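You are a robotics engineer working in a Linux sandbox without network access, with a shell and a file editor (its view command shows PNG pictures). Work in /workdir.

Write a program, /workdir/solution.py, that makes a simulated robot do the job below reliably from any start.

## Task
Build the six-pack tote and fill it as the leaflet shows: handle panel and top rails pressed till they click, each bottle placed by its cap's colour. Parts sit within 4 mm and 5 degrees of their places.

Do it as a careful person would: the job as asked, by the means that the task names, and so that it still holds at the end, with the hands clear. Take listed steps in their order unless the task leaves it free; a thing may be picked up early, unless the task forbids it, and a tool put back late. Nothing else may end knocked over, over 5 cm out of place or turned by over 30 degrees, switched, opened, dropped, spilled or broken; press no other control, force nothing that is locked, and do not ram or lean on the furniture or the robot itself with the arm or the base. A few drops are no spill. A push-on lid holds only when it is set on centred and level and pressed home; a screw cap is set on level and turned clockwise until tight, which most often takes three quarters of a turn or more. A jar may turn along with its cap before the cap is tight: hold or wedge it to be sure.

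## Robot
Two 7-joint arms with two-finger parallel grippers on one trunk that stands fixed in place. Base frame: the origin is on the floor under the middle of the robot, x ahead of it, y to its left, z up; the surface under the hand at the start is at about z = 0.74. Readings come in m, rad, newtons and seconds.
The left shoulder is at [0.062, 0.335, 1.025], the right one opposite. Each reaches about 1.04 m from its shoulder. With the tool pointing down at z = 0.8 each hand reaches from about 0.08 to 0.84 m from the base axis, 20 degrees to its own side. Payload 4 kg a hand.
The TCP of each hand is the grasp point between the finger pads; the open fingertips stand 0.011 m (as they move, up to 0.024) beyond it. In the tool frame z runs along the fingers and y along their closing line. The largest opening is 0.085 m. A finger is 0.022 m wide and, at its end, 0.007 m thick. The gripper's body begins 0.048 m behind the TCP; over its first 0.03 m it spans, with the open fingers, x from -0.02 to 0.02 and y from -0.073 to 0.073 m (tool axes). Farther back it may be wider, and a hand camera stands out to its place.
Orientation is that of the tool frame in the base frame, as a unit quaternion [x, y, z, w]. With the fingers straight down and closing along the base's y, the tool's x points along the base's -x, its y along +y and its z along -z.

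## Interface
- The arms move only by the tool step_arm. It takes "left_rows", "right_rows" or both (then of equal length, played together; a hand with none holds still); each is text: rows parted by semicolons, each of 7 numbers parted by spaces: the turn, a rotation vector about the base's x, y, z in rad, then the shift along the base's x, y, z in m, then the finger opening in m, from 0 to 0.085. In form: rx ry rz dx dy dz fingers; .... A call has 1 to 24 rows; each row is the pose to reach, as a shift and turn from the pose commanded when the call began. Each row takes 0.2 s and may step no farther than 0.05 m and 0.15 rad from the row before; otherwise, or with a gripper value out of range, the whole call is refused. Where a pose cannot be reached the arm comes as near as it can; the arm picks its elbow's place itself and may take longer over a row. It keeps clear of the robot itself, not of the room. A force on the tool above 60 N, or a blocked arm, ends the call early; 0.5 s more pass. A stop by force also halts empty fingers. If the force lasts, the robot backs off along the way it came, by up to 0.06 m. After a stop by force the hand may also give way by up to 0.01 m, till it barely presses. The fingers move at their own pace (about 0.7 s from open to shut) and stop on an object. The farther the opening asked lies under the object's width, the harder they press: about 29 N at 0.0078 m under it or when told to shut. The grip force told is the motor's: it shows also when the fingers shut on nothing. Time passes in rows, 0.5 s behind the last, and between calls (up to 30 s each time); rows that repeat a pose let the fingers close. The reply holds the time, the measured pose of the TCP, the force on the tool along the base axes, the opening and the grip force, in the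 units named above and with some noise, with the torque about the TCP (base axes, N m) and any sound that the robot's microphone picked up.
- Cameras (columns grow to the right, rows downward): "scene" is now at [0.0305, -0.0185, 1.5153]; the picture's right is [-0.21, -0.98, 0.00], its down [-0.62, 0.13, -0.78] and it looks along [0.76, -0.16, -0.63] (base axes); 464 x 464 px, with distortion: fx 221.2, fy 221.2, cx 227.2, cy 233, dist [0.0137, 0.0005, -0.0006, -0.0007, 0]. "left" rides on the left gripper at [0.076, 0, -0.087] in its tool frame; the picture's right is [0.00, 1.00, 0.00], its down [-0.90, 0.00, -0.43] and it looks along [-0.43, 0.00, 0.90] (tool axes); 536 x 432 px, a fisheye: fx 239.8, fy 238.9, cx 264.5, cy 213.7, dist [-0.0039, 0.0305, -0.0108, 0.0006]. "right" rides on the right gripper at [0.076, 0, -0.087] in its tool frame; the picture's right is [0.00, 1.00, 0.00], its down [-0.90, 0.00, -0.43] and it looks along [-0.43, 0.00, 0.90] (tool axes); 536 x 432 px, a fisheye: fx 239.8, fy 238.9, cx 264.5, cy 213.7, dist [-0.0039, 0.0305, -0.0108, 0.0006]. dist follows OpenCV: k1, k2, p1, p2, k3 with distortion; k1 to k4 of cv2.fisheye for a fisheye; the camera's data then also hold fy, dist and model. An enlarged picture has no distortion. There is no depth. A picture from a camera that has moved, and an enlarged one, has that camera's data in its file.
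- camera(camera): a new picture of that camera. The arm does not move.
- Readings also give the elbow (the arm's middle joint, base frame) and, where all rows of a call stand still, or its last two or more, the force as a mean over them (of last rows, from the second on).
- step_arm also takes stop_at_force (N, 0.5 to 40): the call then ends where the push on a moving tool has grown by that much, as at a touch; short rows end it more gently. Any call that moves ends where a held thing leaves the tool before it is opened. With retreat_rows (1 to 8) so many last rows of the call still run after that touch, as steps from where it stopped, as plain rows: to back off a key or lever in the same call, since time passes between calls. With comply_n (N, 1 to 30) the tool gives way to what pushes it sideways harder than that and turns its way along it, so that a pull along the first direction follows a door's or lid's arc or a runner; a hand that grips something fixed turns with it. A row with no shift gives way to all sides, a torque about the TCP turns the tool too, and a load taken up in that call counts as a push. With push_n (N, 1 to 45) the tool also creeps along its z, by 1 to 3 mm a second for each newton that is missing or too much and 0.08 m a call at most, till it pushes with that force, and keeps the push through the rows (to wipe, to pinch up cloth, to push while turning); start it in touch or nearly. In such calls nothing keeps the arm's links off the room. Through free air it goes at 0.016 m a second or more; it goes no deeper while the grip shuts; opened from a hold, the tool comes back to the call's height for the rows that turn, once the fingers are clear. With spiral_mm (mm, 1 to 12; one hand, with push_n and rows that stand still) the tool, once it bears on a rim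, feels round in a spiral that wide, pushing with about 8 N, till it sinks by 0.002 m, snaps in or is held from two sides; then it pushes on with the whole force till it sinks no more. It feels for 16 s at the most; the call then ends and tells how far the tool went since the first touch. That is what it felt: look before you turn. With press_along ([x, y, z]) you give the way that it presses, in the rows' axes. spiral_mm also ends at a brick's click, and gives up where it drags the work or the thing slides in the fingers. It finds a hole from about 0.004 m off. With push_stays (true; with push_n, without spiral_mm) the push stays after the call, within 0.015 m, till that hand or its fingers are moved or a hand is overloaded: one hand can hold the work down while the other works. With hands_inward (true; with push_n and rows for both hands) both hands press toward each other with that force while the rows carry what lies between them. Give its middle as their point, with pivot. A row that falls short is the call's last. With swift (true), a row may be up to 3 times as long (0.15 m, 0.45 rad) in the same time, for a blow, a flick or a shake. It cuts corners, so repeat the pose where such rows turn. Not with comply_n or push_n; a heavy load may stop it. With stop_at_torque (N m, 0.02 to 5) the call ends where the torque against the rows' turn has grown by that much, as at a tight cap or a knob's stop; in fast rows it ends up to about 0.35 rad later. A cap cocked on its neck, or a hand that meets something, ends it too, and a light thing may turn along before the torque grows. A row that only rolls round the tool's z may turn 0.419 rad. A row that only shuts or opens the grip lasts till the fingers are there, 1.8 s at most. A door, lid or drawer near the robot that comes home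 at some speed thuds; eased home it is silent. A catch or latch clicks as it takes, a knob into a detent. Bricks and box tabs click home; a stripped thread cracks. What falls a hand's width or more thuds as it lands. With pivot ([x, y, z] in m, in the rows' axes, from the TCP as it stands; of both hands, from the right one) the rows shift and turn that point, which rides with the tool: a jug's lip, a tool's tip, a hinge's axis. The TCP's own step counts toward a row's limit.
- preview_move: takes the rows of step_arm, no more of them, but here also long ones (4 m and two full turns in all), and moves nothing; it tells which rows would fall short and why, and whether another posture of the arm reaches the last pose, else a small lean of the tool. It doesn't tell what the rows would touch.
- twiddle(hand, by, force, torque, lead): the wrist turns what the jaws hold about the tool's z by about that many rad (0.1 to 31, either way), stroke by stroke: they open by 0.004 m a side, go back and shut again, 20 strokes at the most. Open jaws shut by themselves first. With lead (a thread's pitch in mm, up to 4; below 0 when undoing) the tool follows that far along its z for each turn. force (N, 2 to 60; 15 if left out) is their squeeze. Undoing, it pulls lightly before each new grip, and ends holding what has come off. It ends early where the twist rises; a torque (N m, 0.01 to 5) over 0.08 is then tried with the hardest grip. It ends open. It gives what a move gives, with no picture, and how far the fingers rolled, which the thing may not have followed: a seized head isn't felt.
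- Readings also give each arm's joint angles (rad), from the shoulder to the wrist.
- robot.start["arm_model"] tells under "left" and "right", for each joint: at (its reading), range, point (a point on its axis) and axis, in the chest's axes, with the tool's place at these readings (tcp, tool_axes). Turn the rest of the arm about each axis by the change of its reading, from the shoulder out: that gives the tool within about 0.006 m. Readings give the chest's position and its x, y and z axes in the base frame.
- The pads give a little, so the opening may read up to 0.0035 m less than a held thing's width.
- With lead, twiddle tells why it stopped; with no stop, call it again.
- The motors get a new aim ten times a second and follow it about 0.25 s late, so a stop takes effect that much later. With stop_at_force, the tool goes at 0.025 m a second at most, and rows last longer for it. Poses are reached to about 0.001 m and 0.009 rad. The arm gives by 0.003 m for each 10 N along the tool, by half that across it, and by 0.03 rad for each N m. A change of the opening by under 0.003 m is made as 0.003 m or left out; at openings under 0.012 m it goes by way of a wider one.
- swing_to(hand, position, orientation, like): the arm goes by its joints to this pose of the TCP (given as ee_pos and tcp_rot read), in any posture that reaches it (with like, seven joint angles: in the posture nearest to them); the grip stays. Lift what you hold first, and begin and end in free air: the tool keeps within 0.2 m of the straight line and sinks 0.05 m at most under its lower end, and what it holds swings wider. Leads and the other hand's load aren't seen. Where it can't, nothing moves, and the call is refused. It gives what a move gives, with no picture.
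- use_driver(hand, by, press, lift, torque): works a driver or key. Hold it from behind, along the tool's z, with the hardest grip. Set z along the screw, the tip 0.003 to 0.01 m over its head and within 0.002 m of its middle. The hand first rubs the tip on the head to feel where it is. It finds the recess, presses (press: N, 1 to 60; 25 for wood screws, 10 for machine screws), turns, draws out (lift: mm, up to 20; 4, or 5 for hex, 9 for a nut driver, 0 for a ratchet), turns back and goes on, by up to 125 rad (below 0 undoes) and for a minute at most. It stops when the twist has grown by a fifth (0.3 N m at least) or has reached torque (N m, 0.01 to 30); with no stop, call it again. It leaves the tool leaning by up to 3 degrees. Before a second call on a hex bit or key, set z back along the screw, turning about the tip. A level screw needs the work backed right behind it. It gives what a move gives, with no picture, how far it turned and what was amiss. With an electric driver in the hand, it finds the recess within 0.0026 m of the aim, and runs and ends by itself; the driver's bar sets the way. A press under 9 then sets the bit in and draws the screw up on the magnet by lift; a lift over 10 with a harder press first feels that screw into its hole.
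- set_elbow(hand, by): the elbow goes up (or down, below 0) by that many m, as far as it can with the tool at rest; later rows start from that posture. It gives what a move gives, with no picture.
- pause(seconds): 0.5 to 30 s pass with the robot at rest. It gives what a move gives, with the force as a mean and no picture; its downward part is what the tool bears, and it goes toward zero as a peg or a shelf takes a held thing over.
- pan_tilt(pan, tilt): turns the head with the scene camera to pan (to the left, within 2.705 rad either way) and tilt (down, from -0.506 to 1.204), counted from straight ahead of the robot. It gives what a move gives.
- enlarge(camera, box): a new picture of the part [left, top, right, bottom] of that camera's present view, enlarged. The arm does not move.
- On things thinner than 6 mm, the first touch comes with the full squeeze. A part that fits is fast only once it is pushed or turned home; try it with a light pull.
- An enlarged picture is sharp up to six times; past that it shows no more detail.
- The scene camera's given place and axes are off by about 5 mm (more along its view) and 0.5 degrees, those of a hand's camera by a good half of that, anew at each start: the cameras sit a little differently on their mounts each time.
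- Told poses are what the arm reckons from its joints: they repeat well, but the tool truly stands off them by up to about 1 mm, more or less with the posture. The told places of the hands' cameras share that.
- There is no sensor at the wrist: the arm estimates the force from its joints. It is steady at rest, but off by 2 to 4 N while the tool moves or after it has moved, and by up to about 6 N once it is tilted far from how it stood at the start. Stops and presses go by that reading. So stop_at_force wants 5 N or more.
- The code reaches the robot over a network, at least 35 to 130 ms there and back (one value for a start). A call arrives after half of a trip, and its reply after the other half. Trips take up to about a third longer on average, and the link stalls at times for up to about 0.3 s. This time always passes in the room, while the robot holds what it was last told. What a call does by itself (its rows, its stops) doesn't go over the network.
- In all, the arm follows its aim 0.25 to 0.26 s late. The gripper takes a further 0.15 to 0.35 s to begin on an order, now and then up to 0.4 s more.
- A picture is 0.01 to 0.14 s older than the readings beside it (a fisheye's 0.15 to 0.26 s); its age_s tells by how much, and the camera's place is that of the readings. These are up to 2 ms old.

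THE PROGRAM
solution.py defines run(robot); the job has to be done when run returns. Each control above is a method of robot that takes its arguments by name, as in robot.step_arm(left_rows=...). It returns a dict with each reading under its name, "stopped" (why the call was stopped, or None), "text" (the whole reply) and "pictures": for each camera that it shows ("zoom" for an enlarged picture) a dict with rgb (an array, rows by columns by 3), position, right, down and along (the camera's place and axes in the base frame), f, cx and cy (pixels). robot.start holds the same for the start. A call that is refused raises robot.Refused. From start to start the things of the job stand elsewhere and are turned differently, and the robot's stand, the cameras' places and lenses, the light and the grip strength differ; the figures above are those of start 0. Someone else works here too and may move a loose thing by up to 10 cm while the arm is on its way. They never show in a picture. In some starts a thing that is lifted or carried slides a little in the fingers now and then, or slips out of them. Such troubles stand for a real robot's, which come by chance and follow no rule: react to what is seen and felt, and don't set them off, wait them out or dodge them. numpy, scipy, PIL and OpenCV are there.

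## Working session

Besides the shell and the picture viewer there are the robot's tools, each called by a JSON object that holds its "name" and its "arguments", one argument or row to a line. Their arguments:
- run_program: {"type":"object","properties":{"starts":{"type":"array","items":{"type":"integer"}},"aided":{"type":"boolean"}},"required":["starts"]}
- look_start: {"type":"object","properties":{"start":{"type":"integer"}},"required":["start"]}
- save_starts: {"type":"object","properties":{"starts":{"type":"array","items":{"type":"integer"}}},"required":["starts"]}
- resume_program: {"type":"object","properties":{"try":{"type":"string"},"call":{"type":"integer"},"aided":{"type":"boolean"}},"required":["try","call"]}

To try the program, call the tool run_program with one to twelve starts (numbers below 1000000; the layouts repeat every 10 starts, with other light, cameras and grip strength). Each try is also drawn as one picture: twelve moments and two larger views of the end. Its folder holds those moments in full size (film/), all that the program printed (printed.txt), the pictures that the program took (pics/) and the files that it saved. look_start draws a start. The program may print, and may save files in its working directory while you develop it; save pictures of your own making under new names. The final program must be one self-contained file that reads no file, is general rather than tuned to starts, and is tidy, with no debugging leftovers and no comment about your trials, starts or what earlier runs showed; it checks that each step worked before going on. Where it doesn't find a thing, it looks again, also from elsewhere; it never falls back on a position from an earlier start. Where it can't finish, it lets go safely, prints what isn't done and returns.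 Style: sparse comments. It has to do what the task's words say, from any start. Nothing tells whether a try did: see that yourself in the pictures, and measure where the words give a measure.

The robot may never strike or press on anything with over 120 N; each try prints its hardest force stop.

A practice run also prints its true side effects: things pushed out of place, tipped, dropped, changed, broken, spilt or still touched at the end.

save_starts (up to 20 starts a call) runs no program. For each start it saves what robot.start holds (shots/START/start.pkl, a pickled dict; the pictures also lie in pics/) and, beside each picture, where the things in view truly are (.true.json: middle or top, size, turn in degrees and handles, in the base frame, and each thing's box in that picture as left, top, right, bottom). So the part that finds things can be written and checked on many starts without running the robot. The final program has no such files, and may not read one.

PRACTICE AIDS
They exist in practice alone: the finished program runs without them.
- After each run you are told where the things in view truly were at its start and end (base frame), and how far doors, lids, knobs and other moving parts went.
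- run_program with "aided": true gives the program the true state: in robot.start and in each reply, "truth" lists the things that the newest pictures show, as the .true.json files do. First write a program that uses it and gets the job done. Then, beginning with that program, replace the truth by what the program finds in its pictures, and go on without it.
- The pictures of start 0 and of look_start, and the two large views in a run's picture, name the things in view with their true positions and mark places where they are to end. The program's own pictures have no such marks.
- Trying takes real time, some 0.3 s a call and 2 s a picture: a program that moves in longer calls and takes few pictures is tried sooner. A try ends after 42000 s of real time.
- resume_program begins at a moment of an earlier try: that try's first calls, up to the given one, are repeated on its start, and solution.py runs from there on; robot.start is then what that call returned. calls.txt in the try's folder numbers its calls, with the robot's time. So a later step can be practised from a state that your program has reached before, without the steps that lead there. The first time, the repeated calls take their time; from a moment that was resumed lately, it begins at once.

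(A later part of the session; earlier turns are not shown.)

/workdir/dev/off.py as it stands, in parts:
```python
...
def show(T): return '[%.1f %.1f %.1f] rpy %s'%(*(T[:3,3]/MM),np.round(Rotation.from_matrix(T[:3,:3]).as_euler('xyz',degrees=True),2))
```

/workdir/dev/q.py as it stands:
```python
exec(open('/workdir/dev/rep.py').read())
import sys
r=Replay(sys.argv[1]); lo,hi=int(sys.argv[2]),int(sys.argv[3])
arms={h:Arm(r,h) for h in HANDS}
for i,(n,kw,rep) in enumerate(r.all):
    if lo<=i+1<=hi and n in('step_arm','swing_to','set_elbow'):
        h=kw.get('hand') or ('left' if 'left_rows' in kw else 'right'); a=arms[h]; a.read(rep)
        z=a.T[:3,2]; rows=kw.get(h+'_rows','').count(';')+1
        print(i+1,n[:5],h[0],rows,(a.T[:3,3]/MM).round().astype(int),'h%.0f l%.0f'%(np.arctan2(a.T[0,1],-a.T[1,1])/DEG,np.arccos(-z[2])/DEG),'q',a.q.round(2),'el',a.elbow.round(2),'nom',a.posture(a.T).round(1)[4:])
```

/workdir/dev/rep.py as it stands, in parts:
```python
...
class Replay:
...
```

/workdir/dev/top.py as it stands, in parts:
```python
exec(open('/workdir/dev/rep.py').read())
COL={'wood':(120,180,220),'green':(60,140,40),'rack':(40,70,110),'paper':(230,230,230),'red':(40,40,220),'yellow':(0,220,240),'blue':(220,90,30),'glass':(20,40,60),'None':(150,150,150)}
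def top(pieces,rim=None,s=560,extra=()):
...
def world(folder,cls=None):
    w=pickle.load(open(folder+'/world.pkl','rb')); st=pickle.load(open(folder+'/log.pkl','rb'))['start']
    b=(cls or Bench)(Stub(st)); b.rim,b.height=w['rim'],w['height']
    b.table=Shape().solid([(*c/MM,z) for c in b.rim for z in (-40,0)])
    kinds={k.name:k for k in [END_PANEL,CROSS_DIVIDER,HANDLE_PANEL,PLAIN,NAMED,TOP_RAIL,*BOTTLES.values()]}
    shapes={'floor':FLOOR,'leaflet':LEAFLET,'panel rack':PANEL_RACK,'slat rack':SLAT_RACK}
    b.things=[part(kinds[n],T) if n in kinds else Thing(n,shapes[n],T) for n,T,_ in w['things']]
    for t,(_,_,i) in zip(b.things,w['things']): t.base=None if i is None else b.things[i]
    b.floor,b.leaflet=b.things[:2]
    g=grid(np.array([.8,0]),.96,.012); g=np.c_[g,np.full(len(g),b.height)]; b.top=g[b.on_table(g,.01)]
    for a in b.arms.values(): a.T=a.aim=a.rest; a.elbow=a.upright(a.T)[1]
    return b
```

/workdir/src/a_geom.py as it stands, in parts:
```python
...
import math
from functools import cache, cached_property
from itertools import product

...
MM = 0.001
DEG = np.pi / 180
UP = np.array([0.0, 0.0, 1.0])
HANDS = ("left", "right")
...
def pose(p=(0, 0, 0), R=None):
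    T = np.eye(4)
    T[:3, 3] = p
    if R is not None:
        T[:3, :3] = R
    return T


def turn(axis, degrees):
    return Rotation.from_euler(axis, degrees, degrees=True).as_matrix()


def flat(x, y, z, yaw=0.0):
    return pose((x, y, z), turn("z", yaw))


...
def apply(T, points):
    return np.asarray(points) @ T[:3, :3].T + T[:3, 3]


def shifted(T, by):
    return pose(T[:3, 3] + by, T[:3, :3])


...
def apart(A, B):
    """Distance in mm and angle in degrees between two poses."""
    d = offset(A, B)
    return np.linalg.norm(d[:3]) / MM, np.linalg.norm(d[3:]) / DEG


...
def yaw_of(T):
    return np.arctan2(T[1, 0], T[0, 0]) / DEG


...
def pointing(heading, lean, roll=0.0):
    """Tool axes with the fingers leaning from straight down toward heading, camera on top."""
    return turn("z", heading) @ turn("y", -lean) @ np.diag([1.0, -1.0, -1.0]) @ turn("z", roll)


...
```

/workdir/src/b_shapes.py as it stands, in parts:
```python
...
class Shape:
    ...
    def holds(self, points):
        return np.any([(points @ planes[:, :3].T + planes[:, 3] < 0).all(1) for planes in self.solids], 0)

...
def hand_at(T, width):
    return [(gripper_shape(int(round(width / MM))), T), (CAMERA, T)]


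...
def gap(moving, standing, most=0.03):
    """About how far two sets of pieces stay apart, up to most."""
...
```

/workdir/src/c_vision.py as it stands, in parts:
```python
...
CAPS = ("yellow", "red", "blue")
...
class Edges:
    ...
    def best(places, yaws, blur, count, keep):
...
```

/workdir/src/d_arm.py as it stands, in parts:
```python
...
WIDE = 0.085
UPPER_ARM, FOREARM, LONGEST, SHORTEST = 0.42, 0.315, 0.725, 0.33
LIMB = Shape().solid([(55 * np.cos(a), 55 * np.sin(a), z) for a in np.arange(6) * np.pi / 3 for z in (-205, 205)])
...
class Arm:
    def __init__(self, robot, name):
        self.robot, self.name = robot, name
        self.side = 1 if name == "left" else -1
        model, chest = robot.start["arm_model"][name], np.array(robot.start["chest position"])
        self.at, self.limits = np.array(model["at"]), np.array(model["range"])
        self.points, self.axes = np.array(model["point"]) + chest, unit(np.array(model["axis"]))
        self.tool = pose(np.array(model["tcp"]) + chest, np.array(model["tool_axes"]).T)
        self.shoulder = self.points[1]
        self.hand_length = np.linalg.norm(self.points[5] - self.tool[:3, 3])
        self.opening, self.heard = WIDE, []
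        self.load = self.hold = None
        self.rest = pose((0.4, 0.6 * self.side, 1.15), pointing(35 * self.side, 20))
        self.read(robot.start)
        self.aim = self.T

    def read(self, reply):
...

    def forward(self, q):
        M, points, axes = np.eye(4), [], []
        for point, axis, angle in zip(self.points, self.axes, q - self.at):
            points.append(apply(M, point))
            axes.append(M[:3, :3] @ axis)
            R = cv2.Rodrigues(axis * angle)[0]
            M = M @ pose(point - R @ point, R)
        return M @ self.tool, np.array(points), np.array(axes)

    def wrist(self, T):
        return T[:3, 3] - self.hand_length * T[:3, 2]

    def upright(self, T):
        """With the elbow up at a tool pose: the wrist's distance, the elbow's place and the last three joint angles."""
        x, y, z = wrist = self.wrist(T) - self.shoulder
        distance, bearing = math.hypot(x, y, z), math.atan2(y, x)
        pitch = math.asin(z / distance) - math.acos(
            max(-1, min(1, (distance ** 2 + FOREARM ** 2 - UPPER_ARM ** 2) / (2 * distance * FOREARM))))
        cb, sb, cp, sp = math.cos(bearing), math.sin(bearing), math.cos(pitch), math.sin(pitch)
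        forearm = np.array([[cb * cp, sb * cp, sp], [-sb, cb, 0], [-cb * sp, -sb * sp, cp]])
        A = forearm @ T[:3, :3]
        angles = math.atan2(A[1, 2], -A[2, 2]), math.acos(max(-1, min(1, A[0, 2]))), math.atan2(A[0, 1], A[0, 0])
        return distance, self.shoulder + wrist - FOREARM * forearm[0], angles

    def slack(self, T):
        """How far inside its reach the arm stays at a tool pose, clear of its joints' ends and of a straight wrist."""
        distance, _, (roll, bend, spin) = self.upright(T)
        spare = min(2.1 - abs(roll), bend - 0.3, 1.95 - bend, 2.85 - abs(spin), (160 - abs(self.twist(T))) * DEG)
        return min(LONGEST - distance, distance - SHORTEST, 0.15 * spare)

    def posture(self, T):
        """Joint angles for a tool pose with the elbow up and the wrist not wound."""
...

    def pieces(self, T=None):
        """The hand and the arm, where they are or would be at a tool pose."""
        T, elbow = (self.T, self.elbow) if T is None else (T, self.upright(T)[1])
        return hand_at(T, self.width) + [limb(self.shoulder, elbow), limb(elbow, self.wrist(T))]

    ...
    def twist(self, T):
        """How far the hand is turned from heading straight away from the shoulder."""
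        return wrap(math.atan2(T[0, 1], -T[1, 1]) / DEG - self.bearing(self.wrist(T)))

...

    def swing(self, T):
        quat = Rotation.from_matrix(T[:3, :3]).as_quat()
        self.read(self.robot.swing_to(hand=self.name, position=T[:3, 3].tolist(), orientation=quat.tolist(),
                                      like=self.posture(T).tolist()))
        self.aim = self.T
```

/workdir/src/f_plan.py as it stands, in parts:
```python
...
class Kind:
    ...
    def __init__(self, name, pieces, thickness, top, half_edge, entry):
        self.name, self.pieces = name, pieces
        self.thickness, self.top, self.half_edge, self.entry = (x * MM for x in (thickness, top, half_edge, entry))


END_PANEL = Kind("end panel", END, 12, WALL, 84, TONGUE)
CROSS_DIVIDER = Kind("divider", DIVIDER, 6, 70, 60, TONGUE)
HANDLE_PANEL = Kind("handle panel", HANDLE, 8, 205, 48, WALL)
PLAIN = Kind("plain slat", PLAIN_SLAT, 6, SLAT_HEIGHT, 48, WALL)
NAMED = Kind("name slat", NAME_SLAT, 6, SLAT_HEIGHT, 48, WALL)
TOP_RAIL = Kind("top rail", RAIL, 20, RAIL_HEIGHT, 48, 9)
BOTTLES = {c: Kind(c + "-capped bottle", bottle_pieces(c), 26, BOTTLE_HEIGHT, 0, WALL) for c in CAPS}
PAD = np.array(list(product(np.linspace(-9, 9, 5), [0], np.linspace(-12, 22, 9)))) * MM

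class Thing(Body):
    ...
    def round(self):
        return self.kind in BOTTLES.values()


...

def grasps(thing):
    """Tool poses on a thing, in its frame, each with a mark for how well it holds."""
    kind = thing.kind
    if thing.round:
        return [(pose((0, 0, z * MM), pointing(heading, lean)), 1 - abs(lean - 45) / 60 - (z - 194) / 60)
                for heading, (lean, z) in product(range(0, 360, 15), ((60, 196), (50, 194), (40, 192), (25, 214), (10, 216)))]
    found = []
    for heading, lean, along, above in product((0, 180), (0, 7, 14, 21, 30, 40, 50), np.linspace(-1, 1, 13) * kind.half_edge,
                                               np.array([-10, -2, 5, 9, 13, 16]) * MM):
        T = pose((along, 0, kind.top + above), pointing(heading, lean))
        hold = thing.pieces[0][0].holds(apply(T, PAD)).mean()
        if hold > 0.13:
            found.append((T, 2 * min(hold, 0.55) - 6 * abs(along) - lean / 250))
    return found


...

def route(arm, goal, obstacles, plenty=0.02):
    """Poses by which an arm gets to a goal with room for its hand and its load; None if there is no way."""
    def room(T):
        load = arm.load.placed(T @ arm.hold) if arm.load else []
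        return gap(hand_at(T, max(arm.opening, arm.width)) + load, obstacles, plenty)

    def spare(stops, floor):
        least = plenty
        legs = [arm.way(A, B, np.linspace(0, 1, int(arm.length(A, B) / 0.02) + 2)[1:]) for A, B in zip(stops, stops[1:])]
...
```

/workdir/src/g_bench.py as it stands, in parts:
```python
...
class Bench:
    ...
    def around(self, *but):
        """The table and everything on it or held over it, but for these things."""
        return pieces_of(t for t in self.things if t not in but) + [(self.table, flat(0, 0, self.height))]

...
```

View /tmp/a.png

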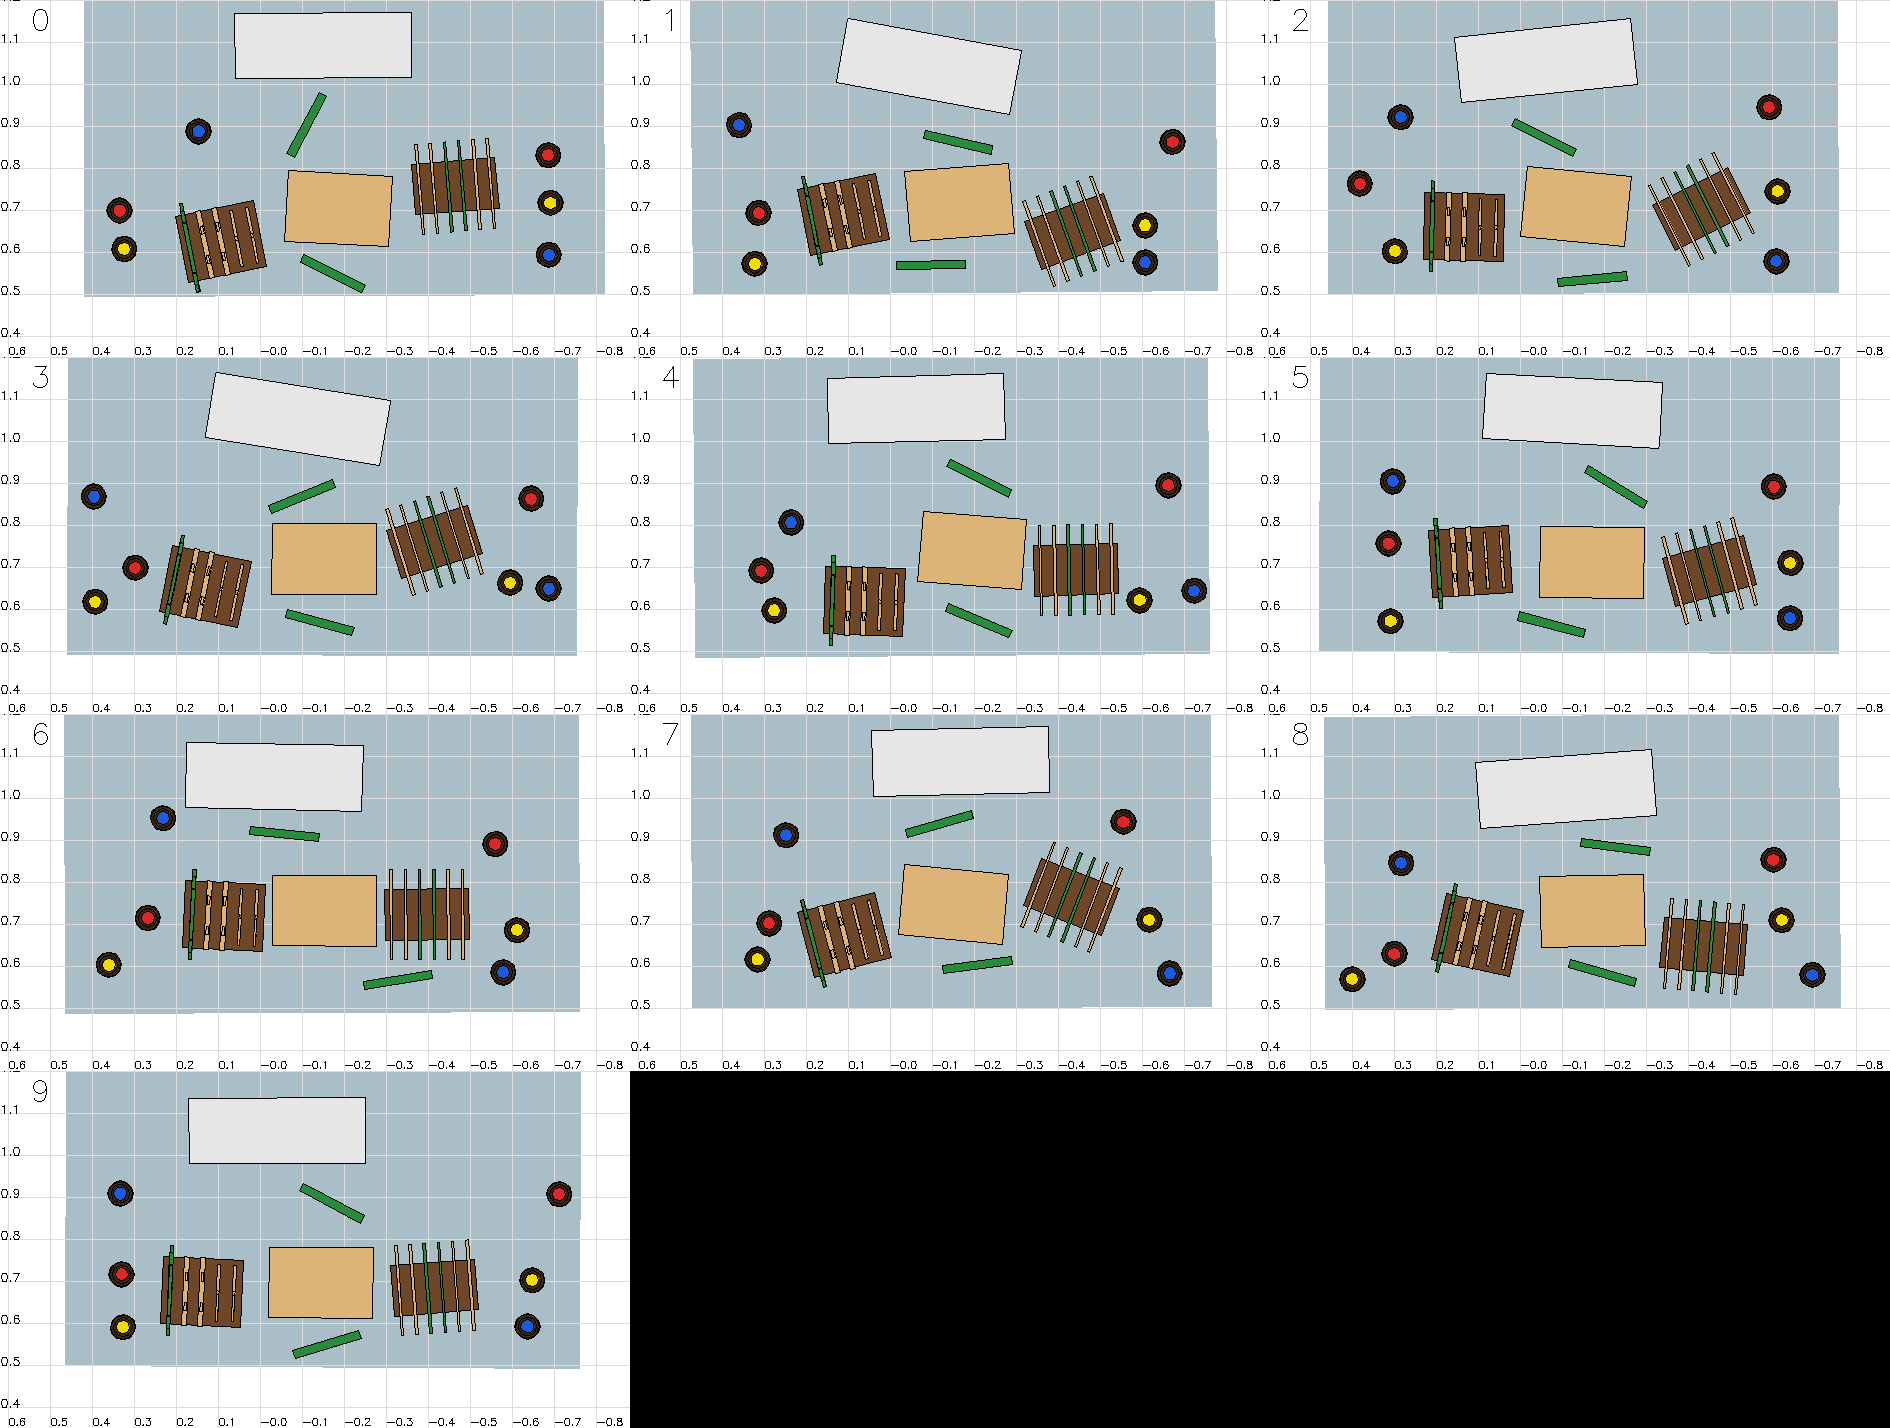

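```bash
cd /workdir && python3 - <<'E'
s=open('src/f_plan.py').read()
a=s.index('def grasps('); b=s.index('def route(')
s=s[:a]+'''@cache
def grasps(kind):
    """Tool poses on a part, in its frame, each with a cost for how poorly it holds."""
    if kind in BOTTLES.values():
        return [(pose((0, 0, z * MM), pointing(heading, lean)), abs(lean - 45) / 60 + (z - 194) / 60)
                for heading, (lean, z) in product(range(0, 360, 15), ((60, 196), (50, 194), (40, 192), (25, 214), (10, 216)))]
    found = []
    for heading, lean, along, above in product((0, 180), (0, 7, 14, 21, 30, 40, 50), np.linspace(-1, 1, 13) * kind.half_edge,
                                               np.array([-10, -2, 5, 9, 13, 16]) * MM):
        T = pose((along, 0, kind.top + above), pointing(heading, lean))
        hold = kind.pieces.holds(apply(T, PAD)).mean()
        if hold > 0.13 and gap(hand_at(T, kind.wide), [(kind.pieces, np.eye(4))], 4 * MM) > 3 * MM:
            found.append((T, 1.1 - 2 * min(hold, 0.55) + 6 * abs(along) + lean / 250))
    return found


def backed(T, distance):
    return shifted(T, -distance * T[:3, 2])


class Stage:
    """The poses, each with a cost, that a thing may have at one end of a move, and what stands round them."""

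    def __init__(self, poses, obstacles, widths, rise):
        self.poses, self.obstacles, self.widths, self.rise = poses, obstacles, widths, rise
        self.known = {}

    def reachable(self, arm, grasp):
        for T, cost in self.poses:
            slack = arm.slack(T @ grasp)
            slack = min(slack, arm.slack(shifted(T @ grasp, self.rise * UP))) if slack > 0 else 0
            if slack > 0:
                yield T, cost + 15 * max(0.04 - slack, 0) + abs(arm.twist(T @ grasp)) / 300

    def room(self, T, grasp):
        key = id(T), id(grasp)
        if key not in self.known:
            room = ROOMY
            for width, height in zip(self.widths + self.widths[:1] * 2, (0, 0, 0.02, 0.045)):
                room = gap(hand_at(shifted(T @ grasp, height * UP), width), self.obstacles, room) if room > 0 else room
            self.known[key] = room
        return self.known[key]


def choose(arms, holds, first, last):
    """The cheapest arm, grasp, start and goal for a move; None if there is none."""
    tick, stages = count(), (last, first)
    heap = sorted((cost, next(tick), 0, arm, grasp, ()) for arm, (grasp, cost) in product(arms, holds))
    while heap and len(first.known) + len(last.known) < 900:
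        cost, _, done, arm, grasp, poses = heappop(heap)
        if done == 4:
            return Plan(cost, arm, grasp, *poses[::-1])
        if done < 2:
            for T, extra in stages[done].reachable(arm, grasp):
                heappush(heap, (cost + extra, next(tick), done + 1, arm, grasp, poses + (T,)))
        else:
            room = stages[done - 2].room(poses[done - 2], grasp)
            if room > 1.2 * MM:
                heappush(heap, (cost + 2.5 * (1 - room / ROOMY) ** 2, next(tick), done + 1, arm, grasp, poses))


'''+s[b:]
s=s.replace('''        self.thickness, self.top, self.half_edge, self.entry = (x * MM for x in (thickness, top, half_edge, entry))
''','''        self.thickness, self.top, self.half_edge, self.entry = (x * MM for x in (thickness, top, half_edge, entry))
        self.wide, self.loose = self.thickness + np.array((12, 6) if half_edge else (24, 14)) * MM
''').replace('''PAD = np''','''ROOMY = 8 * MM
Plan = namedtuple("Plan", "cost arm grasp start goal")
PAD = np''')
open('src/f_plan.py','w').write(s)
s=open('src/a_geom.py').read()
s=s.replace('from functools import cache, cached_property\nfrom itertools import product','from collections import namedtuple\nfrom functools import cache, cached_property\nfrom heapq import heappop, heappush\nfrom itertools import count, product')
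open('src/a_geom.py','w').write(s)
E
cat > /tmp/t1.py <<'E'
exec(open('/workdir/dev/top.py').read())
import sys
def seats():
    S=[(END_PANEL,flat(0,.108,0,180)),(END_PANEL,flat(0,-.108,0,0))]
    S+=[(CROSS_DIVIDER,flat(0,y,0,0)) for y in(-.035,.035)]+[(HANDLE_PANEL,flat(0,0,0,90))]
    S+=[(k,flat(x,0,z,90)) for k,z in((PLAIN,0),(NAMED,.032),(PLAIN,.064)) for x in(.071,-.071)]
    S+=[(TOP_RAIL,flat(0,y,.098,0)) for y in(.108,-.108)]
    S+=[(BOTTLES[c],flat(x,y,0)) for x in(.036,-.036) for c,y in zip(CAPS,(.07,0,-.07))]
    return S
def desc(T): return '(%.0f %.0f %.0f h%.0f l%.0f)'%(*(T[:3,3]/MM),np.arctan2(T[0,1],-T[1,1])/DEG,np.arccos(-T[2,2])/DEG)
for i in map(int,sys.argv[1:]):
    b=world(f'runs/011_start{i}'); b.floor.T=flat(.62,b.floor.T[1,3],b.floor.T[2,3],yaw_of(b.floor.T)); print('layout',i,show(b.floor.T))
    rails=[t for t in b.things if t.kind is TOP_RAIL]; rails[0].T=flat(.53,.1,.74,90); rails[1].T=flat(.82,-.2,.74,40)
    for kind,seat in seats():
        t0=time.time(); best=None
        for t in b.things:
            if t.kind is kind and t.base is not b.floor:
                yaws=range(0,360,15) if t.round else (0,) if kind is END_PANEL else (0,180)
                f=Stage([(t.T,0)],b.around(t),[kind.wide,kind.thickness],.02); l=Stage([(b.floor.T@seat@flat(0,0,0,y),0) for y in yaws],b.around(t),[kind.loose,kind.thickness],kind.entry+.025)
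                p=choose(b.arms.values(),grasps(kind),f,l)
                if p and (not best or p.cost<best[0].cost): best=p,t,f,l
        if not best: print(kind.name,'NONE %.1fs'%(time.time()-t0)); t=next(t for t in b.things if t.kind is kind and t.base is not b.floor); t.T=b.floor.T@seat; t.base=b.floor; continue
        p,t,f,l=best
        print('%-12s %s c%.2f g%s %s>%s room %.1f %.1f slack %.0f %.0f %.1fs'%(kind.name[:12],p.arm.name[0],p.cost,(p.grasp[[0,2],3]/MM-(0,kind.top/MM)).round(),desc(p.start@p.grasp),desc(p.goal@p.grasp),f.room(p.start,p.grasp)/MM,l.room(p.goal,p.grasp)/MM,p.arm.slack(p.start@p.grasp)/MM,p.arm.slack(shifted(p.goal@p.grasp,l.rise*UP))/MM,time.time()-t0))
        t.T=p.goal; t.base=b.floor
E
python3 /tmp/t1.py 6 0
```

```text
layout 6 [620.0 -151.4 756.3] rpy [ 0.   0.  -0.1]
end panel    l c1.83 g[  0. -10.] (720 88 846 h-3 l0)>(620 -43 844 h180 l0) room 4.0 8.0 slack 10 30 0.8s
end panel    l c2.37 g[-84.  13.] (638 130 869 h-3 l30)>(536 -259 867 h-0 l30) room 6.0 8.0 slack 5 34 0.3s
divider      l c0.47 g[-20.  -2.] (698 51 826 h-3 l21)>(600 -186 824 h-0 l21) room 8.0 8.0 slack 57 39 0.7s
divider      l c0.50 g[30. -2.] (746 11 826 h-3 l21)>(650 -117 824 h-0 l21) room 8.0 8.0 slack 62 56 0.2s
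handle panel r c0.70 g[ 0. -2.] (724 164 961 h-3 l50)>(620 -151 959 h90 l50) room 8.0 8.0 slack 47 70 0.4s
plain slat   r c1.97 g[0. 9.] (724 -345 787 h0 l0)>(691 -152 797 h90 l0) room 6.6 2.0 slack 59 39 4.2s
plain slat   r c1.97 g[0. 9.] (724 -447 787 h0 l0)>(549 -151 797 h90 l0) room 6.6 2.0 slack 49 121 3.3s
name slat    r c2.14 g[0. 9.] (724 -379 787 h0 l0)>(691 -152 829 h90 l0) room 6.5 2.0 slack 58 29 2.6s
name slat    r c1.96 g[0. 9.] (724 -413 787 h0 l0)>(549 -151 829 h90 l0) room 6.5 2.0 slack 54 114 1.3s
plain slat   r c2.34 g[0. 9.] (725 -481 787 h0 l0)>(691 -152 861 h90 l0) room 6.5 2.0 slack 43 17 3.1s
plain slat   r c1.99 g[-8.  9.] (731 -311 787 h0 l0)>(549 -143 861 h90 l0) room 6.6 2.0 slack 51 100 1.8s
top rail     r c3.39 g[-48.  16.] (783 -231 768 h40 l7)>(572 -43 882 h-0 l7) room 2.1 4.0 slack 26 113 3.3s
top rail NONE 1.9s
yellow-cappe r c0.72 g[  0. -12.] (687 -610 954 h-30 l25)>(656 -82 970 h30 l25) room 8.0 8.0 slack 68 102 0.6s
red-capped bottle NONE 0.7s
blue-capped  r c0.71 g[  0. -12.] (586 -577 954 h-30 l25)>(656 -222 970 h15 l25) room 8.0 8.0 slack 41 107 0.5s
yellow-cappe r c0.39 g[  0. -32.] (604 362 935 h30 l50)>(584 -81 950 h-15 l50) room 8.0 8.0 slack 44 92 0.1s
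red-capped b r c1.43 g[  0. -32.] (892 -558 935 h-45 l50)>(584 -151 950 h-0 l50) room 8.0 3.5 slack 52 27 0.4s
blue-capped  l c1.15 g[  0. -30.] (953 233 936 h-30 l60)>(584 -221 952 h15 l60) room 8.0 8.0 slack 32 16 0.2s
layout 0 [620.0 -184.6 755.8] rpy [ 0.    0.   -2.97]
end panel    l c1.39 g[  0. -10.] (626 95 846 h-169 l7)>(626 -77 844 h-3 l7) room 4.0 8.0 slack 32 39 2.6s
end panel    l c1.65 g[-84.   5.] (536 116 861 h11 l40)>(531 -288 859 h-3 l40) room 6.2 8.0 slack 37 47 0.9s
divider      r c0.21 g[-10.  -2.] (631 19 826 h11 l0)>(608 -219 824 h-3 l0) room 8.0 8.0 slack 46 110 0.1s
divider      r c0.22 g[  0. -10.] (633 58 818 h11 l7)>(622 -150 816 h-3 l7) room 8.0 8.0 slack 59 88 0.0s
handle panel r c0.54 g[  0. -10.] (611 170 953 h11 l30)>(620 -185 951 h87 l30) room 8.0 8.0 slack 76 73 0.1s
plain slat   r c2.07 g[8. 9.] (743 -378 786 h5 l0)>(690 -196 797 h87 l0) room 6.6 2.0 slack 39 50 4.3s
plain slat   r c2.15 g[8. 9.] (745 -412 786 h5 l0)>(549 -189 797 h87 l0) room 6.5 2.0 slack 34 118 3.5s
name slat    r c2.22 g[16.  9.] (740 -447 786 h5 l0)>(690 -204 829 h87 l0) room 6.5 2.0 slack 34 42 2.7s
name slat    r c2.26 g[ 0. 13.] (759 -479 790 h5 l7)>(549 -181 833 h87 l7) room 8.0 2.0 slack 46 123 1.5s
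plain slat   r c2.08 g[48. 13.] (717 -551 791 h5 l40)>(688 -236 865 h87 l40) room 8.0 8.0 slack 6 70 3.3s
plain slat   r c2.15 g[48. 13.] (714 -517 790 h5 l40)>(547 -229 865 h87 l40) room 8.0 8.0 slack 2 105 2.0s
top rail     r c3.10 g[-48.  16.] (783 -231 768 h40 l7)>(578 -74 882 h-3 l7) room 2.8 4.0 slack 27 110 3.1s
top rail NONE 1.8s
yellow-cappe r c0.70 g[  0. -12.] (718 -689 954 h-30 l25)>(660 -117 970 h27 l25) room 8.0 8.0 slack 76 111 0.7s
red-capped bottle NONE 0.6s
blue-capped  r c0.70 g[  0. -12.] (594 -686 954 h-30 l25)>(652 -256 970 h12 l25) room 8.0 8.0 slack 54 105 0.5s
yellow-cappe r c0.27 g[  0. -34.] (608 326 932 h45 l40)>(588 -113 948 h-18 l40) room 8.0 8.0 slack 48 96 0.0s
red-capped b l c1.06 g[  0. -30.] (700 337 936 h-45 l60)>(584 -183 952 h-3 l60) room 8.0 5.0 slack 80 97 0.6s
blue-capped  l c1.19 g[  0. -30.] (888 148 936 h15 l60)>(580 -253 952 h-3 l60) room 8.0 4.2 slack 44 66 0.3s
```

```bash
cd /workdir && python3 - <<'E'
s=open('src/f_plan.py').read()
a=s.index('    if kind in BOTTLES.values():'); b=s.index('def backed(')
s=s[:a]+'''    if kind in BOTTLES.values():
        by_neck = [(lean, z, abs(lean - 48) / 60) for lean, z in ((60, 196), (50, 195), (42, 196), (35, 197), (28, 196))]
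        by_cap = [(lean, 214, 1.2) for lean in (10, 25, 40, 50)]
        return [(pose((0, 0, z * MM), pointing(heading, lean)), cost)
                for heading, (lean, z, cost) in product(range(0, 360, 15), by_neck + by_cap)]
    found = []
    for heading, lean, along, depth in product((0, 180), (0, 7, 14, 21, 30, 40, 50), np.linspace(-1, 1, 13) * kind.half_edge,
                                               np.array([10, 14, 18, 26, 34]) * MM):
        tips = (24 * np.cos(lean * DEG) + 11 * np.sin(lean * DEG)) * MM
        T = pose((along, 0, kind.top + tips - depth), pointing(heading, lean))
        hold = kind.pieces.holds(apply(T, PAD)).mean()
        if hold > 0.1 and depth < 0.6 * kind.top + 3 * MM and gap(hand_at(T, kind.wide), [(kind.pieces, np.eye(4))]) > 3 * MM:
            found.append((T, 1.1 - 2 * min(hold, 0.55) + 6 * abs(along) + lean / 250))
    return found


'''+s[b:]
s=s.replace('''yield T, cost + 15 * max(0.04 - slack, 0) + abs(arm.twist(T @ grasp)) / 300''','''across = max(-arm.side * (T[1, 3] + 0.1) - 0.1, 0)
                yield T, cost + 1.5 * max(1 - slack / 0.04, 0) ** 2 + abs(arm.twist(T @ grasp)) / 300 + 4 * across''')
s=s.replace("cost + 2.5 * (1 - room","cost + 2 * (1 - room")
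s=s.replace('''    while heap and len(first.known) + len(last.known) < 900:''','''    budget = len(first.known) + len(last.known) + 900
    while heap and len(first.known) + len(last.known) < budget:''')
open('src/f_plan.py','w').write(s)
s=open('/tmp/t1.py').read()
s=s.replace("zip(CAPS,(.07,0,-.07))","zip(('red','yellow','blue'),(0,.07,-.07))")
s=s.replace('''        t0=time.time(); best=None
''','''        t0=time.time(); best=None; l=None
''').replace("; l=Stage([(b.floor","; l=l or Stage([(b.floor").replace("for y in yaws],b.around(t)","for y in yaws],b.around()")
open('/tmp/t1.py','w').write(s)
E
(python3 /tmp/t1.py 0 1 2 3 4 > /tmp/o1 &  python3 /tmp/t1.py 5 6 7 8 9 > /tmp/o2; wait); cat /tmp/o1 /tmp/o2 > /tmp/o; head -20 /tmp/o; echo; grep -E "layout|NONE|end panel|rail|slack [0-9] |slack [0-9]+ [0-9] |room [01]\.|room [0-9.]+ [01]\.|-12\.\]" /tmp/o | tail -n +6
```

```text
layout 0 [620.0 -184.6 755.8] rpy [ 0.    0.   -2.97]
end panel    l c1.19 g[ 0. -9.] (626 95 847 h-169 l7)>(626 -77 845 h-3 l7) room 4.0 8.0 slack 32 38 2.0s
end panel    l c2.06 g[-84.  -1.] (536 116 855 h11 l40)>(531 -288 853 h-3 l40) room 4.4 8.0 slack 37 48 0.7s
divider      r c0.30 g[-10.  -2.] (631 19 826 h11 l0)>(608 -219 824 h-3 l0) room 8.0 8.0 slack 46 110 0.4s
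divider      l c0.41 g[-10.  -8.] (624 56 820 h11 l14)>(612 -149 818 h-3 l14) room 8.0 8.0 slack 72 37 0.0s
handle panel l c0.57 g[  0. -10.] (611 170 953 h11 l50)>(620 -185 951 h-93 l50) room 8.0 8.0 slack 41 42 0.4s
plain slat   r c1.88 g[ 0. 11.] (750 -378 788 h5 l7)>(691 -188 799 h87 l7) room 7.6 2.0 slack 69 57 1.0s
plain slat   r c1.88 g[ 0. 11.] (753 -412 788 h5 l7)>(549 -181 799 h87 l7) room 7.6 2.0 slack 63 110 0.9s
name slat    r c1.90 g[ 0. 11.] (756 -445 788 h5 l7)>(691 -188 831 h87 l7) room 7.6 2.0 slack 55 47 0.9s
name slat    r c1.90 g[ 0. 11.] (759 -479 788 h5 l7)>(549 -181 831 h87 l7) room 7.6 2.0 slack 46 123 0.7s
plain slat   r c1.98 g[ 8. 11.] (754 -514 789 h5 l7)>(690 -196 863 h87 l7) room 7.6 2.0 slack 42 36 0.9s
plain slat   r c2.02 g[ 0. 12.] (765 -547 789 h5 l14)>(549 -181 864 h87 l14) room 7.2 2.0 slack 57 117 1.1s
top rail     r c2.82 g[-32.  16.] (795 -221 768 h40 l14)>(594 -75 882 h-3 l14) room 1.9 4.0 slack 45 88 0.9s
top rail NONE 0.4s
red-capped b r c1.39 g[  0. -12.] (832 -684 954 h-30 l40)>(656 -186 970 h-18 l40) room 8.0 7.3 slack 49 86 0.8s
yellow-cappe r c0.69 g[  0. -30.] (718 -689 936 h-30 l28)>(660 -117 952 h57 l28) room 8.0 5.5 slack 66 107 1.6s
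blue-capped  r c0.87 g[  0. -30.] (594 -686 936 h-45 l28)>(652 -256 952 h-63 l28) room 8.0 5.5 slack 37 70 1.6s
red-capped b l c0.53 g[  0. -29.] (700 337 937 h-30 l35)>(584 -183 953 h-3 l35) room 8.0 7.8 slack 43 39 0.3s
yellow-cappe l c0.49 g[  0. -29.] (608 326 937 h30 l35)>(588 -113 953 h-18 l35) room 8.0 7.7 slack 35 89 0.2s
blue-capped  l c1.20 g[  0. -30.] (888 148 936 h15 l60)>(580 -253 952 h-3 l60) room 8.0 4.2 slack 44 66 0.4s

red-capped b r c1.39 g[  0. -12.] (832 -684 954 h-30 l40)>(656 -186 970 h-18 l40) room 8.0 7.3 slack 49 86 0.8s
layout 1 [620.0 -163.8 755.7] rpy [0.   0.   4.66]
end panel    l c1.18 g[  0. -10.] (690 113 846 h11 l0)>(611 -56 844 h-175 l0) room 4.0 8.0 slack 44 29 0.9s
end panel    l c1.93 g[-84.   6.] (600 134 862 h11 l50)>(545 -278 860 h5 l50) room 7.5 8.0 slack 33 41 0.2s
top rail     r c2.80 g[-32.  16.] (795 -221 768 h40 l14)>(579 -59 882 h5 l14) room 1.9 4.0 slack 39 84 0.8s
top rail     r c3.01 g[24. 14.] (530 124 766 h90 l0)>(653 -269 880 h5 l0) room 1.9 4.0 slack 64 94 0.4s
red-capped b l c1.44 g[  0. -12.] (694 315 954 h31 l40)>(656 -161 970 h-25 l40) room 8.0 7.2 slack 46 66 0.8s
layout 2 [620.0 -131.2 755.5] rpy [ 0.    0.   -5.48]
end panel    l c1.53 g[ 0. -2.] (661 135 853 h-1 l0)>(630 -24 852 h175 l0) room 4.0 8.0 slack 77 18 0.6s
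end panel    l c2.60 g[-84.  16.] (578 175 872 h-1 l21)>(526 -231 870 h-5 l21) room 4.1 8.0 slack 22 44 0.2s
top rail     l c2.71 g[24. 14.] (530 124 766 h-90 l0)>(606 -21 880 h-5 l0) room 2.1 4.0 slack 63 43 0.9s
top rail     r c2.73 g[-32.  16.] (795 -221 768 h40 l14)>(578 -236 881 h-5 l14) room 2.1 4.0 slack 39 66 0.1s
layout 3 [620.0 -150.4 756.1] rpy [ 0.    0.   -0.09]
end panel    l c1.08 g[  0. -10.] (656 132 846 h-12 l0)>(620 -42 844 h180 l0) room 4.0 8.0 slack 84 31 0.5s
end panel    l c3.79 g[-84.  16.] (581 186 872 h-12 l21)>(536 -258 870 h-0 l21) room 4.1 8.0 slack 16 9 0.1s
top rail     l c3.00 g[24. 14.] (530 124 766 h-90 l0)>(596 -42 880 h-0 l0) room 1.4 4.0 slack 63 42 0.8s
top rail     r c2.96 g[-32.  16.] (795 -221 768 h40 l14)>(588 -258 882 h-0 l14) room 1.4 4.0 slack 39 65 0.1s
red-capped b r c1.45 g[  0. -12.] (864 -643 954 h-15 l40)>(656 -150 970 h-15 l40) room 8.0 7.3 slack 37 88 0.8s
layout 4 [620.0 -193.5 755.8] rpy [ 0.    0.   -4.48]
end panel    l c1.37 g[42. -2.] (661 62 854 h-2 l0)>(587 -83 852 h176 l0) room 4.0 8.0 slack 52 32 1.2s
end panel    l c2.53 g[-84.  -1.] (537 104 855 h-2 l40)>(528 -295 853 h-4 l40) room 4.4 8.0 slack 20 47 0.7s
top rail     r c2.84 g[-32.  16.] (795 -221 768 h40 l14)>(597 -83 882 h-4 l14) room 1.9 4.0 slack 48 86 0.8s
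top rail NONE 0.4s
red-capped b l c1.42 g[  0. -12.] (692 309 954 h30 l40)>(656 -196 970 h-34 l40) room 8.0 7.2 slack 47 51 0.7s
layout 5 [620.0 -169.1 755.8] rpy [ 0.    0.   -0.68]
end panel    l c1.73 g[  0. -10.] (714 121 846 h3 l0)>(621 -61 844 h179 l0) room 4.0 8.0 slack 26 20 0.6s
end panel    l c3.00 g[-84.  -1.] (628 154 855 h3 l40)>(535 -276 853 h-1 l40) room 4.4 8.0 slack 7 50 0.2s
top rail     r c2.85 g[-32.  16.] (795 -221 768 h40 l14)>(589 -61 882 h-1 l14) room 1.8 4.0 slack 45 88 0.9s
top rail     r c3.06 g[24. 14.] (530 124 766 h90 l0)>(643 -277 880 h-1 l0) room 1.8 4.0 slack 68 109 0.5s
red-capped b l c1.45 g[  0. -12.] (757 315 954 h-30 l40)>(656 -170 970 h-31 l40) room 8.0 7.2 slack 45 66 0.8s
layout 6 [620.0 -151.4 756.3] rpy [ 0.   0.  -0.1]
end panel    l c2.13 g[-14.  -2.] (706 89 854 h-3 l0)>(634 -43 852 h180 l0) room 4.0 8.0 slack 21 17 0.4s
end panel    l c3.18 g[-84.  16.] (638 130 873 h-3 l30)>(536 -259 871 h-0 l30) room 7.0 8.0 slack 6 34 0.3s
top rail     l c3.04 g[24. 14.] (530 124 766 h-90 l0)>(596 -43 880 h-0 l0) room 1.3 4.0 slack 63 40 0.9s
top rail     r c3.00 g[-32.  16.] (795 -221 768 h40 l14)>(588 -259 882 h-0 l14) room 1.3 4.0 slack 44 64 0.1s
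red-capped b r c1.37 g[  0. -12.] (892 -558 955 h-15 l40)>(656 -152 970 h-15 l40) room 8.0 7.3 slack 44 87 0.8s
layout 7 [620.0 -149.2 755.7] rpy [ 0.    0.   -5.17]
end panel    l c1.19 g[14. -2.] (688 114 854 h-165 l0)>(616 -40 852 h-5 l0) room 4.0 8.0 slack 37 35 1.2s
end panel    l c1.82 g[-84.   6.] (583 126 861 h15 l50)>(527 -249 860 h-5 l50) room 7.5 8.0 slack 38 85 0.7s
top rail     l c2.70 g[24. 14.] (530 124 766 h-90 l0)>(606 -39 880 h-5 l0) room 2.1 4.0 slack 62 37 0.9s
top rail     r c2.69 g[-32.  16.] (795 -221 768 h40 l14)>(578 -254 882 h-5 l14) room 2.1 4.0 slack 44 63 0.1s
red-capped b l c1.46 g[  0. -12.] (703 290 954 h30 l40)>(656 -152 970 h-20 l40) room 8.0 7.3 slack 52 67 0.9s
layout 8 [620.0 -170.3 755.5] rpy [0.   0.   1.14]
end panel    l c1.17 g[14. -2.] (689 99 853 h-12 l0)>(604 -63 851 h-179 l0) room 4.0 8.0 slack 41 31 0.4s
end panel    r c4.18 g[-84.  16.] (601 157 871 h-12 l21)>(538 -280 870 h1 l21) room 4.1 8.0 slack 40 18 0.2s
top rail     r c2.74 g[-32.  16.] (795 -221 768 h40 l14)>(586 -63 881 h1 l14) room 2.1 4.0 slack 45 85 0.8s
top rail     r c2.95 g[24. 14.] (530 124 766 h90 l0)>(646 -278 879 h1 l0) room 2.1 4.0 slack 69 107 0.4s
red-capped b r c1.37 g[  0. -12.] (854 -601 954 h-15 l40)>(656 -170 969 h-14 l40) room 8.0 7.3 slack 44 80 0.8s
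layout 9 [620.0 -142.8 756.3] rpy [ 0.   0.  -0.4]
end panel    l c1.08 g[  0. -10.] (675 141 846 h-3 l0)>(621 -35 844 h180 l0) room 4.0 8.0 slack 67 33 0.5s
end panel    l c3.20 g[-84.  16.] (592 182 872 h-3 l21)>(535 -250 871 h-0 l21) room 4.1 8.0 slack 23 15 0.2s
top rail     l c3.05 g[24. 14.] (530 124 766 h-90 l0)>(597 -35 880 h-0 l0) room 1.3 4.0 slack 63 43 0.9s
top rail     r c3.01 g[-32.  16.] (795 -221 768 h40 l14)>(587 -251 882 h-0 l14) room 1.3 4.0 slack 45 64 0.1s
red-capped b l c1.46 g[  0. -12.] (717 331 955 h-30 l40)>(656 -143 970 h-15 l40) room 8.0 7.3 slack 43 63 0.8s
```

```bash
cd /workdir && cp src/d_arm.py /tmp/d_arm_old.py && python3 - <<'E'
s=open('src/d_arm.py').read()
a=s.index('        self.at, self.limits'); b=s.index('        self.opening, self.heard')
s=s[:a]+'''        self.shoulder = np.array(model["point"][1]) + chest
        self.hand_length = np.linalg.norm(np.subtract(model["point"][5], model["tcp"]))
'''+s[b:]
a=s.index('    def forward('); b=s.index('    def wrist(')
s=s[:a]+s[b:]
a=s.index('    def upright('); b=s.index('    def pieces(')
s=s[:a]+'''    def posture(self, T, swivel=0):
        """The wrist's distance, the elbow's place and the joint angles at a tool pose, with the elbow up or swivelled out."""
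        x, y, z = wrist = self.wrist(T) - self.shoulder
        distance = math.hypot(x, y, z)
        fold = math.acos(max(-1, min(1, (distance ** 2 + FOREARM ** 2 - UPPER_ARM ** 2) / (2 * distance * FOREARM))))
        forearm = (about(2, math.atan2(y, x)) @ about(1, -math.asin(z / distance))
                   @ about(0, -self.side * swivel * DEG) @ about(1, fold))
        upper, A = wrist - FOREARM * forearm[:, 0], forearm.T @ T[:3, :3]
        swing, lift = math.atan2(upper[1], upper[0]), math.atan2(math.hypot(*upper[:2]), upper[2])
        hinge = forearm[:, 1] @ about(2, swing) @ about(1, lift)
        return distance, self.shoulder + upper, [
            -self.side * swing, lift, self.side * math.atan2(-hinge[0], hinge[1]), math.acos(min(1, upper @ forearm[:, 0] / UPPER_ARM)),
            self.side * math.atan2(A[1, 2], -A[2, 2]), math.acos(max(-1, min(1, A[0, 2]))), -self.side * math.atan2(A[0, 1], A[0, 0])]

    def slack(self, T, swivel=0):
        """How far inside its reach the arm stays at a tool pose, clear of its joints' ends and of a straight wrist."""
        distance, _, (*_, roll, bend, spin) = self.posture(T, swivel)
        spare = min(2.1 - abs(roll), bend - 0.3, 1.95 - bend, 2.85 - abs(spin), (160 - abs(self.twist(T))) * DEG)
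        return min(LONGEST - distance, distance - SHORTEST, 0.15 * spare)

'''+s[b:]
s=s.replace('self.upright(','self.posture(')
s=s.replace('UPPER_ARM, FOREARM, LONGEST, SHORTEST = 0.42, 0.315, 0.725, 0.33','UPPER_ARM, FOREARM, LONGEST, SHORTEST = 0.421, 0.3145, 0.725, 0.3\nOUTWARD = 40')
s=s.replace('''    def swing(self, T):''','''    def swing(self, T, swivel=0):''').replace("like=self.posture(T).tolist()","like=self.posture(T, swivel)[2]")
open('src/d_arm.py','w').write(s)
s=open('src/a_geom.py').read()
s=s.replace('''def turn(axis, degrees):
    return Rotation.from_euler(axis, degrees, degrees=True).as_matrix()
''','''def about(axis, angle):
    c, s = math.cos(angle), math.sin(angle)
    return np.array((((1, 0, 0), (0, c, -s), (0, s, c)), ((c, 0, s), (0, 1, 0), (-s, 0, c)), ((c, -s, 0), (s, c, 0), (0, 0, 1)))[axis])


def turn(axis, degrees):
    return about("xyz".index(axis), degrees * DEG)
''')
open('src/a_geom.py','w').write(s)
for f in('src/g_bench.py','dev/top.py'):
    s=open(f).read().replace('.upright(','.posture('); open(f,'w').write(s)
E
sed -i "s/a.posture(a.T).round(1)\[4:\]/np.round(a.posture(a.T)[2][4:],1)/" dev/q.py
python3 - <<'E'
exec(open('/workdir/dev/rep.py').read())
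New=Arm
exec(open('/tmp/d_arm_old.py').read().replace('SHORTEST = 0.42, 0.315, 0.725, 0.33','_ = 0.421, 0.3145, 0.725, 0.33'))
r=Replay('runs/010_start24')
for h in HANDS:
    a=New(r,h); o=Arm(r,h); s=a.side
    for p,hd,l,sw in (((.58,.186*s,.86),-12*s,45,0),((.58,.186*s,.86),-12*s,45,40),((.5,.186*s,1.08),-12*s,45,40),((.58,.186*s,1.0),-12*s,45,40),((.55,0,.95),-6*s,45,40),((.536,-.26*s,.86),0,45,40),((.4,.6*s,1.15),35*s,20,0)):
        T=pose(p,pointing(hd,l)); d,e,q=a.posture(T,sw); print(h,p,hd,l,sw,'%.2f'%d,e,np.round(q,2),'%.3f'%a.slack(T,sw),np.round(apart(o.forward(np.array(q))[0],T),1))
t=time.time(); [a.slack(T) for _ in range(1000)]; print(time.time()-t)
E
```

```text
left (0.58, 0.186, 0.86) -12 45 0 0.32 [0.28 0.26 1.38] [ 0.33  0.57 -0.    2.27  2.96  0.49 -3.07] -0.130 [6.2 0. ]
left (0.58, 0.186, 0.86) -12 45 40 0.32 [0.35 0.45 1.31] [-0.37  0.84 -1.03  2.27  2.27  0.88 -2.1 ] -0.026 [15.1  0. ]
left (0.5, 0.186, 1.08) -12 45 40 0.37 [0.16 0.5  1.4 ] [-1.04  0.49 -1.98  2.13  1.28  0.9  -1.34] 0.067 [24.8  0. ]
left (0.58, 0.186, 1.0) -12 45 40 0.37 [0.25 0.48 1.38] [-0.66  0.59 -1.43  2.11  1.64  0.76 -1.54] 0.069 [19.9  0. ]
left (0.55, 0, 0.95) -6 45 40 0.44 [0.35 0.29 1.33] [ 0.16  0.75 -1.11  1.9   1.68  1.15 -1.95] 0.063 [14.1  0. ]
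left (0.536, -0.26, 0.86) 0 45 40 0.65 [0.31 0.03 1.19] [ 0.88  1.17 -0.77  1.    1.57  1.31 -1.81] 0.077 [9. 0.]
left (0.4, 0.6, 1.15) 35 20 0 0.53 [0.07 0.34 1.45] [-0.69  0.02 -0.    1.57 -0.03  1.21  0.08] 0.111 [6.1 0. ]
right (0.58, -0.186, 0.86) 12 45 0 0.32 [ 0.28 -0.26  1.38] [ 0.33  0.57  0.    2.27  2.96  0.49 -3.07] -0.129 [6.1 0. ]
right (0.58, -0.186, 0.86) 12 45 40 0.32 [ 0.35 -0.45  1.31] [-0.37  0.84 -1.02  2.27  2.27  0.87 -2.1 ] -0.026 [14.3  0. ]
right (0.5, -0.186, 1.08) 12 45 40 0.37 [ 0.16 -0.5   1.4 ] [-1.03  0.49 -1.98  2.13  1.28  0.9  -1.34] 0.068 [23.9  0. ]
right (0.58, -0.186, 1.0) 12 45 40 0.37 [ 0.25 -0.48  1.37] [-0.66  0.59 -1.42  2.11  1.64  0.76 -1.54] 0.069 [19.  0.]
right (0.55, 0, 0.95) 6 45 40 0.44 [ 0.34 -0.29  1.33] [ 0.16  0.75 -1.11  1.9   1.68  1.15 -1.95] 0.063 [13.1  0. ]
right (0.536, 0.26, 0.86) 0 45 40 0.65 [ 0.31 -0.04  1.19] [ 0.88  1.18 -0.77  0.99  1.57  1.31 -1.81] 0.076 [8.6 0. ]
right (0.4, -0.6, 1.15) -35 20 0 0.53 [ 0.07 -0.34  1.45] [-0.68  0.02 -0.    1.57 -0.03  1.21  0.08] 0.112 [6.1 0. ]
0.021259307861328125
```

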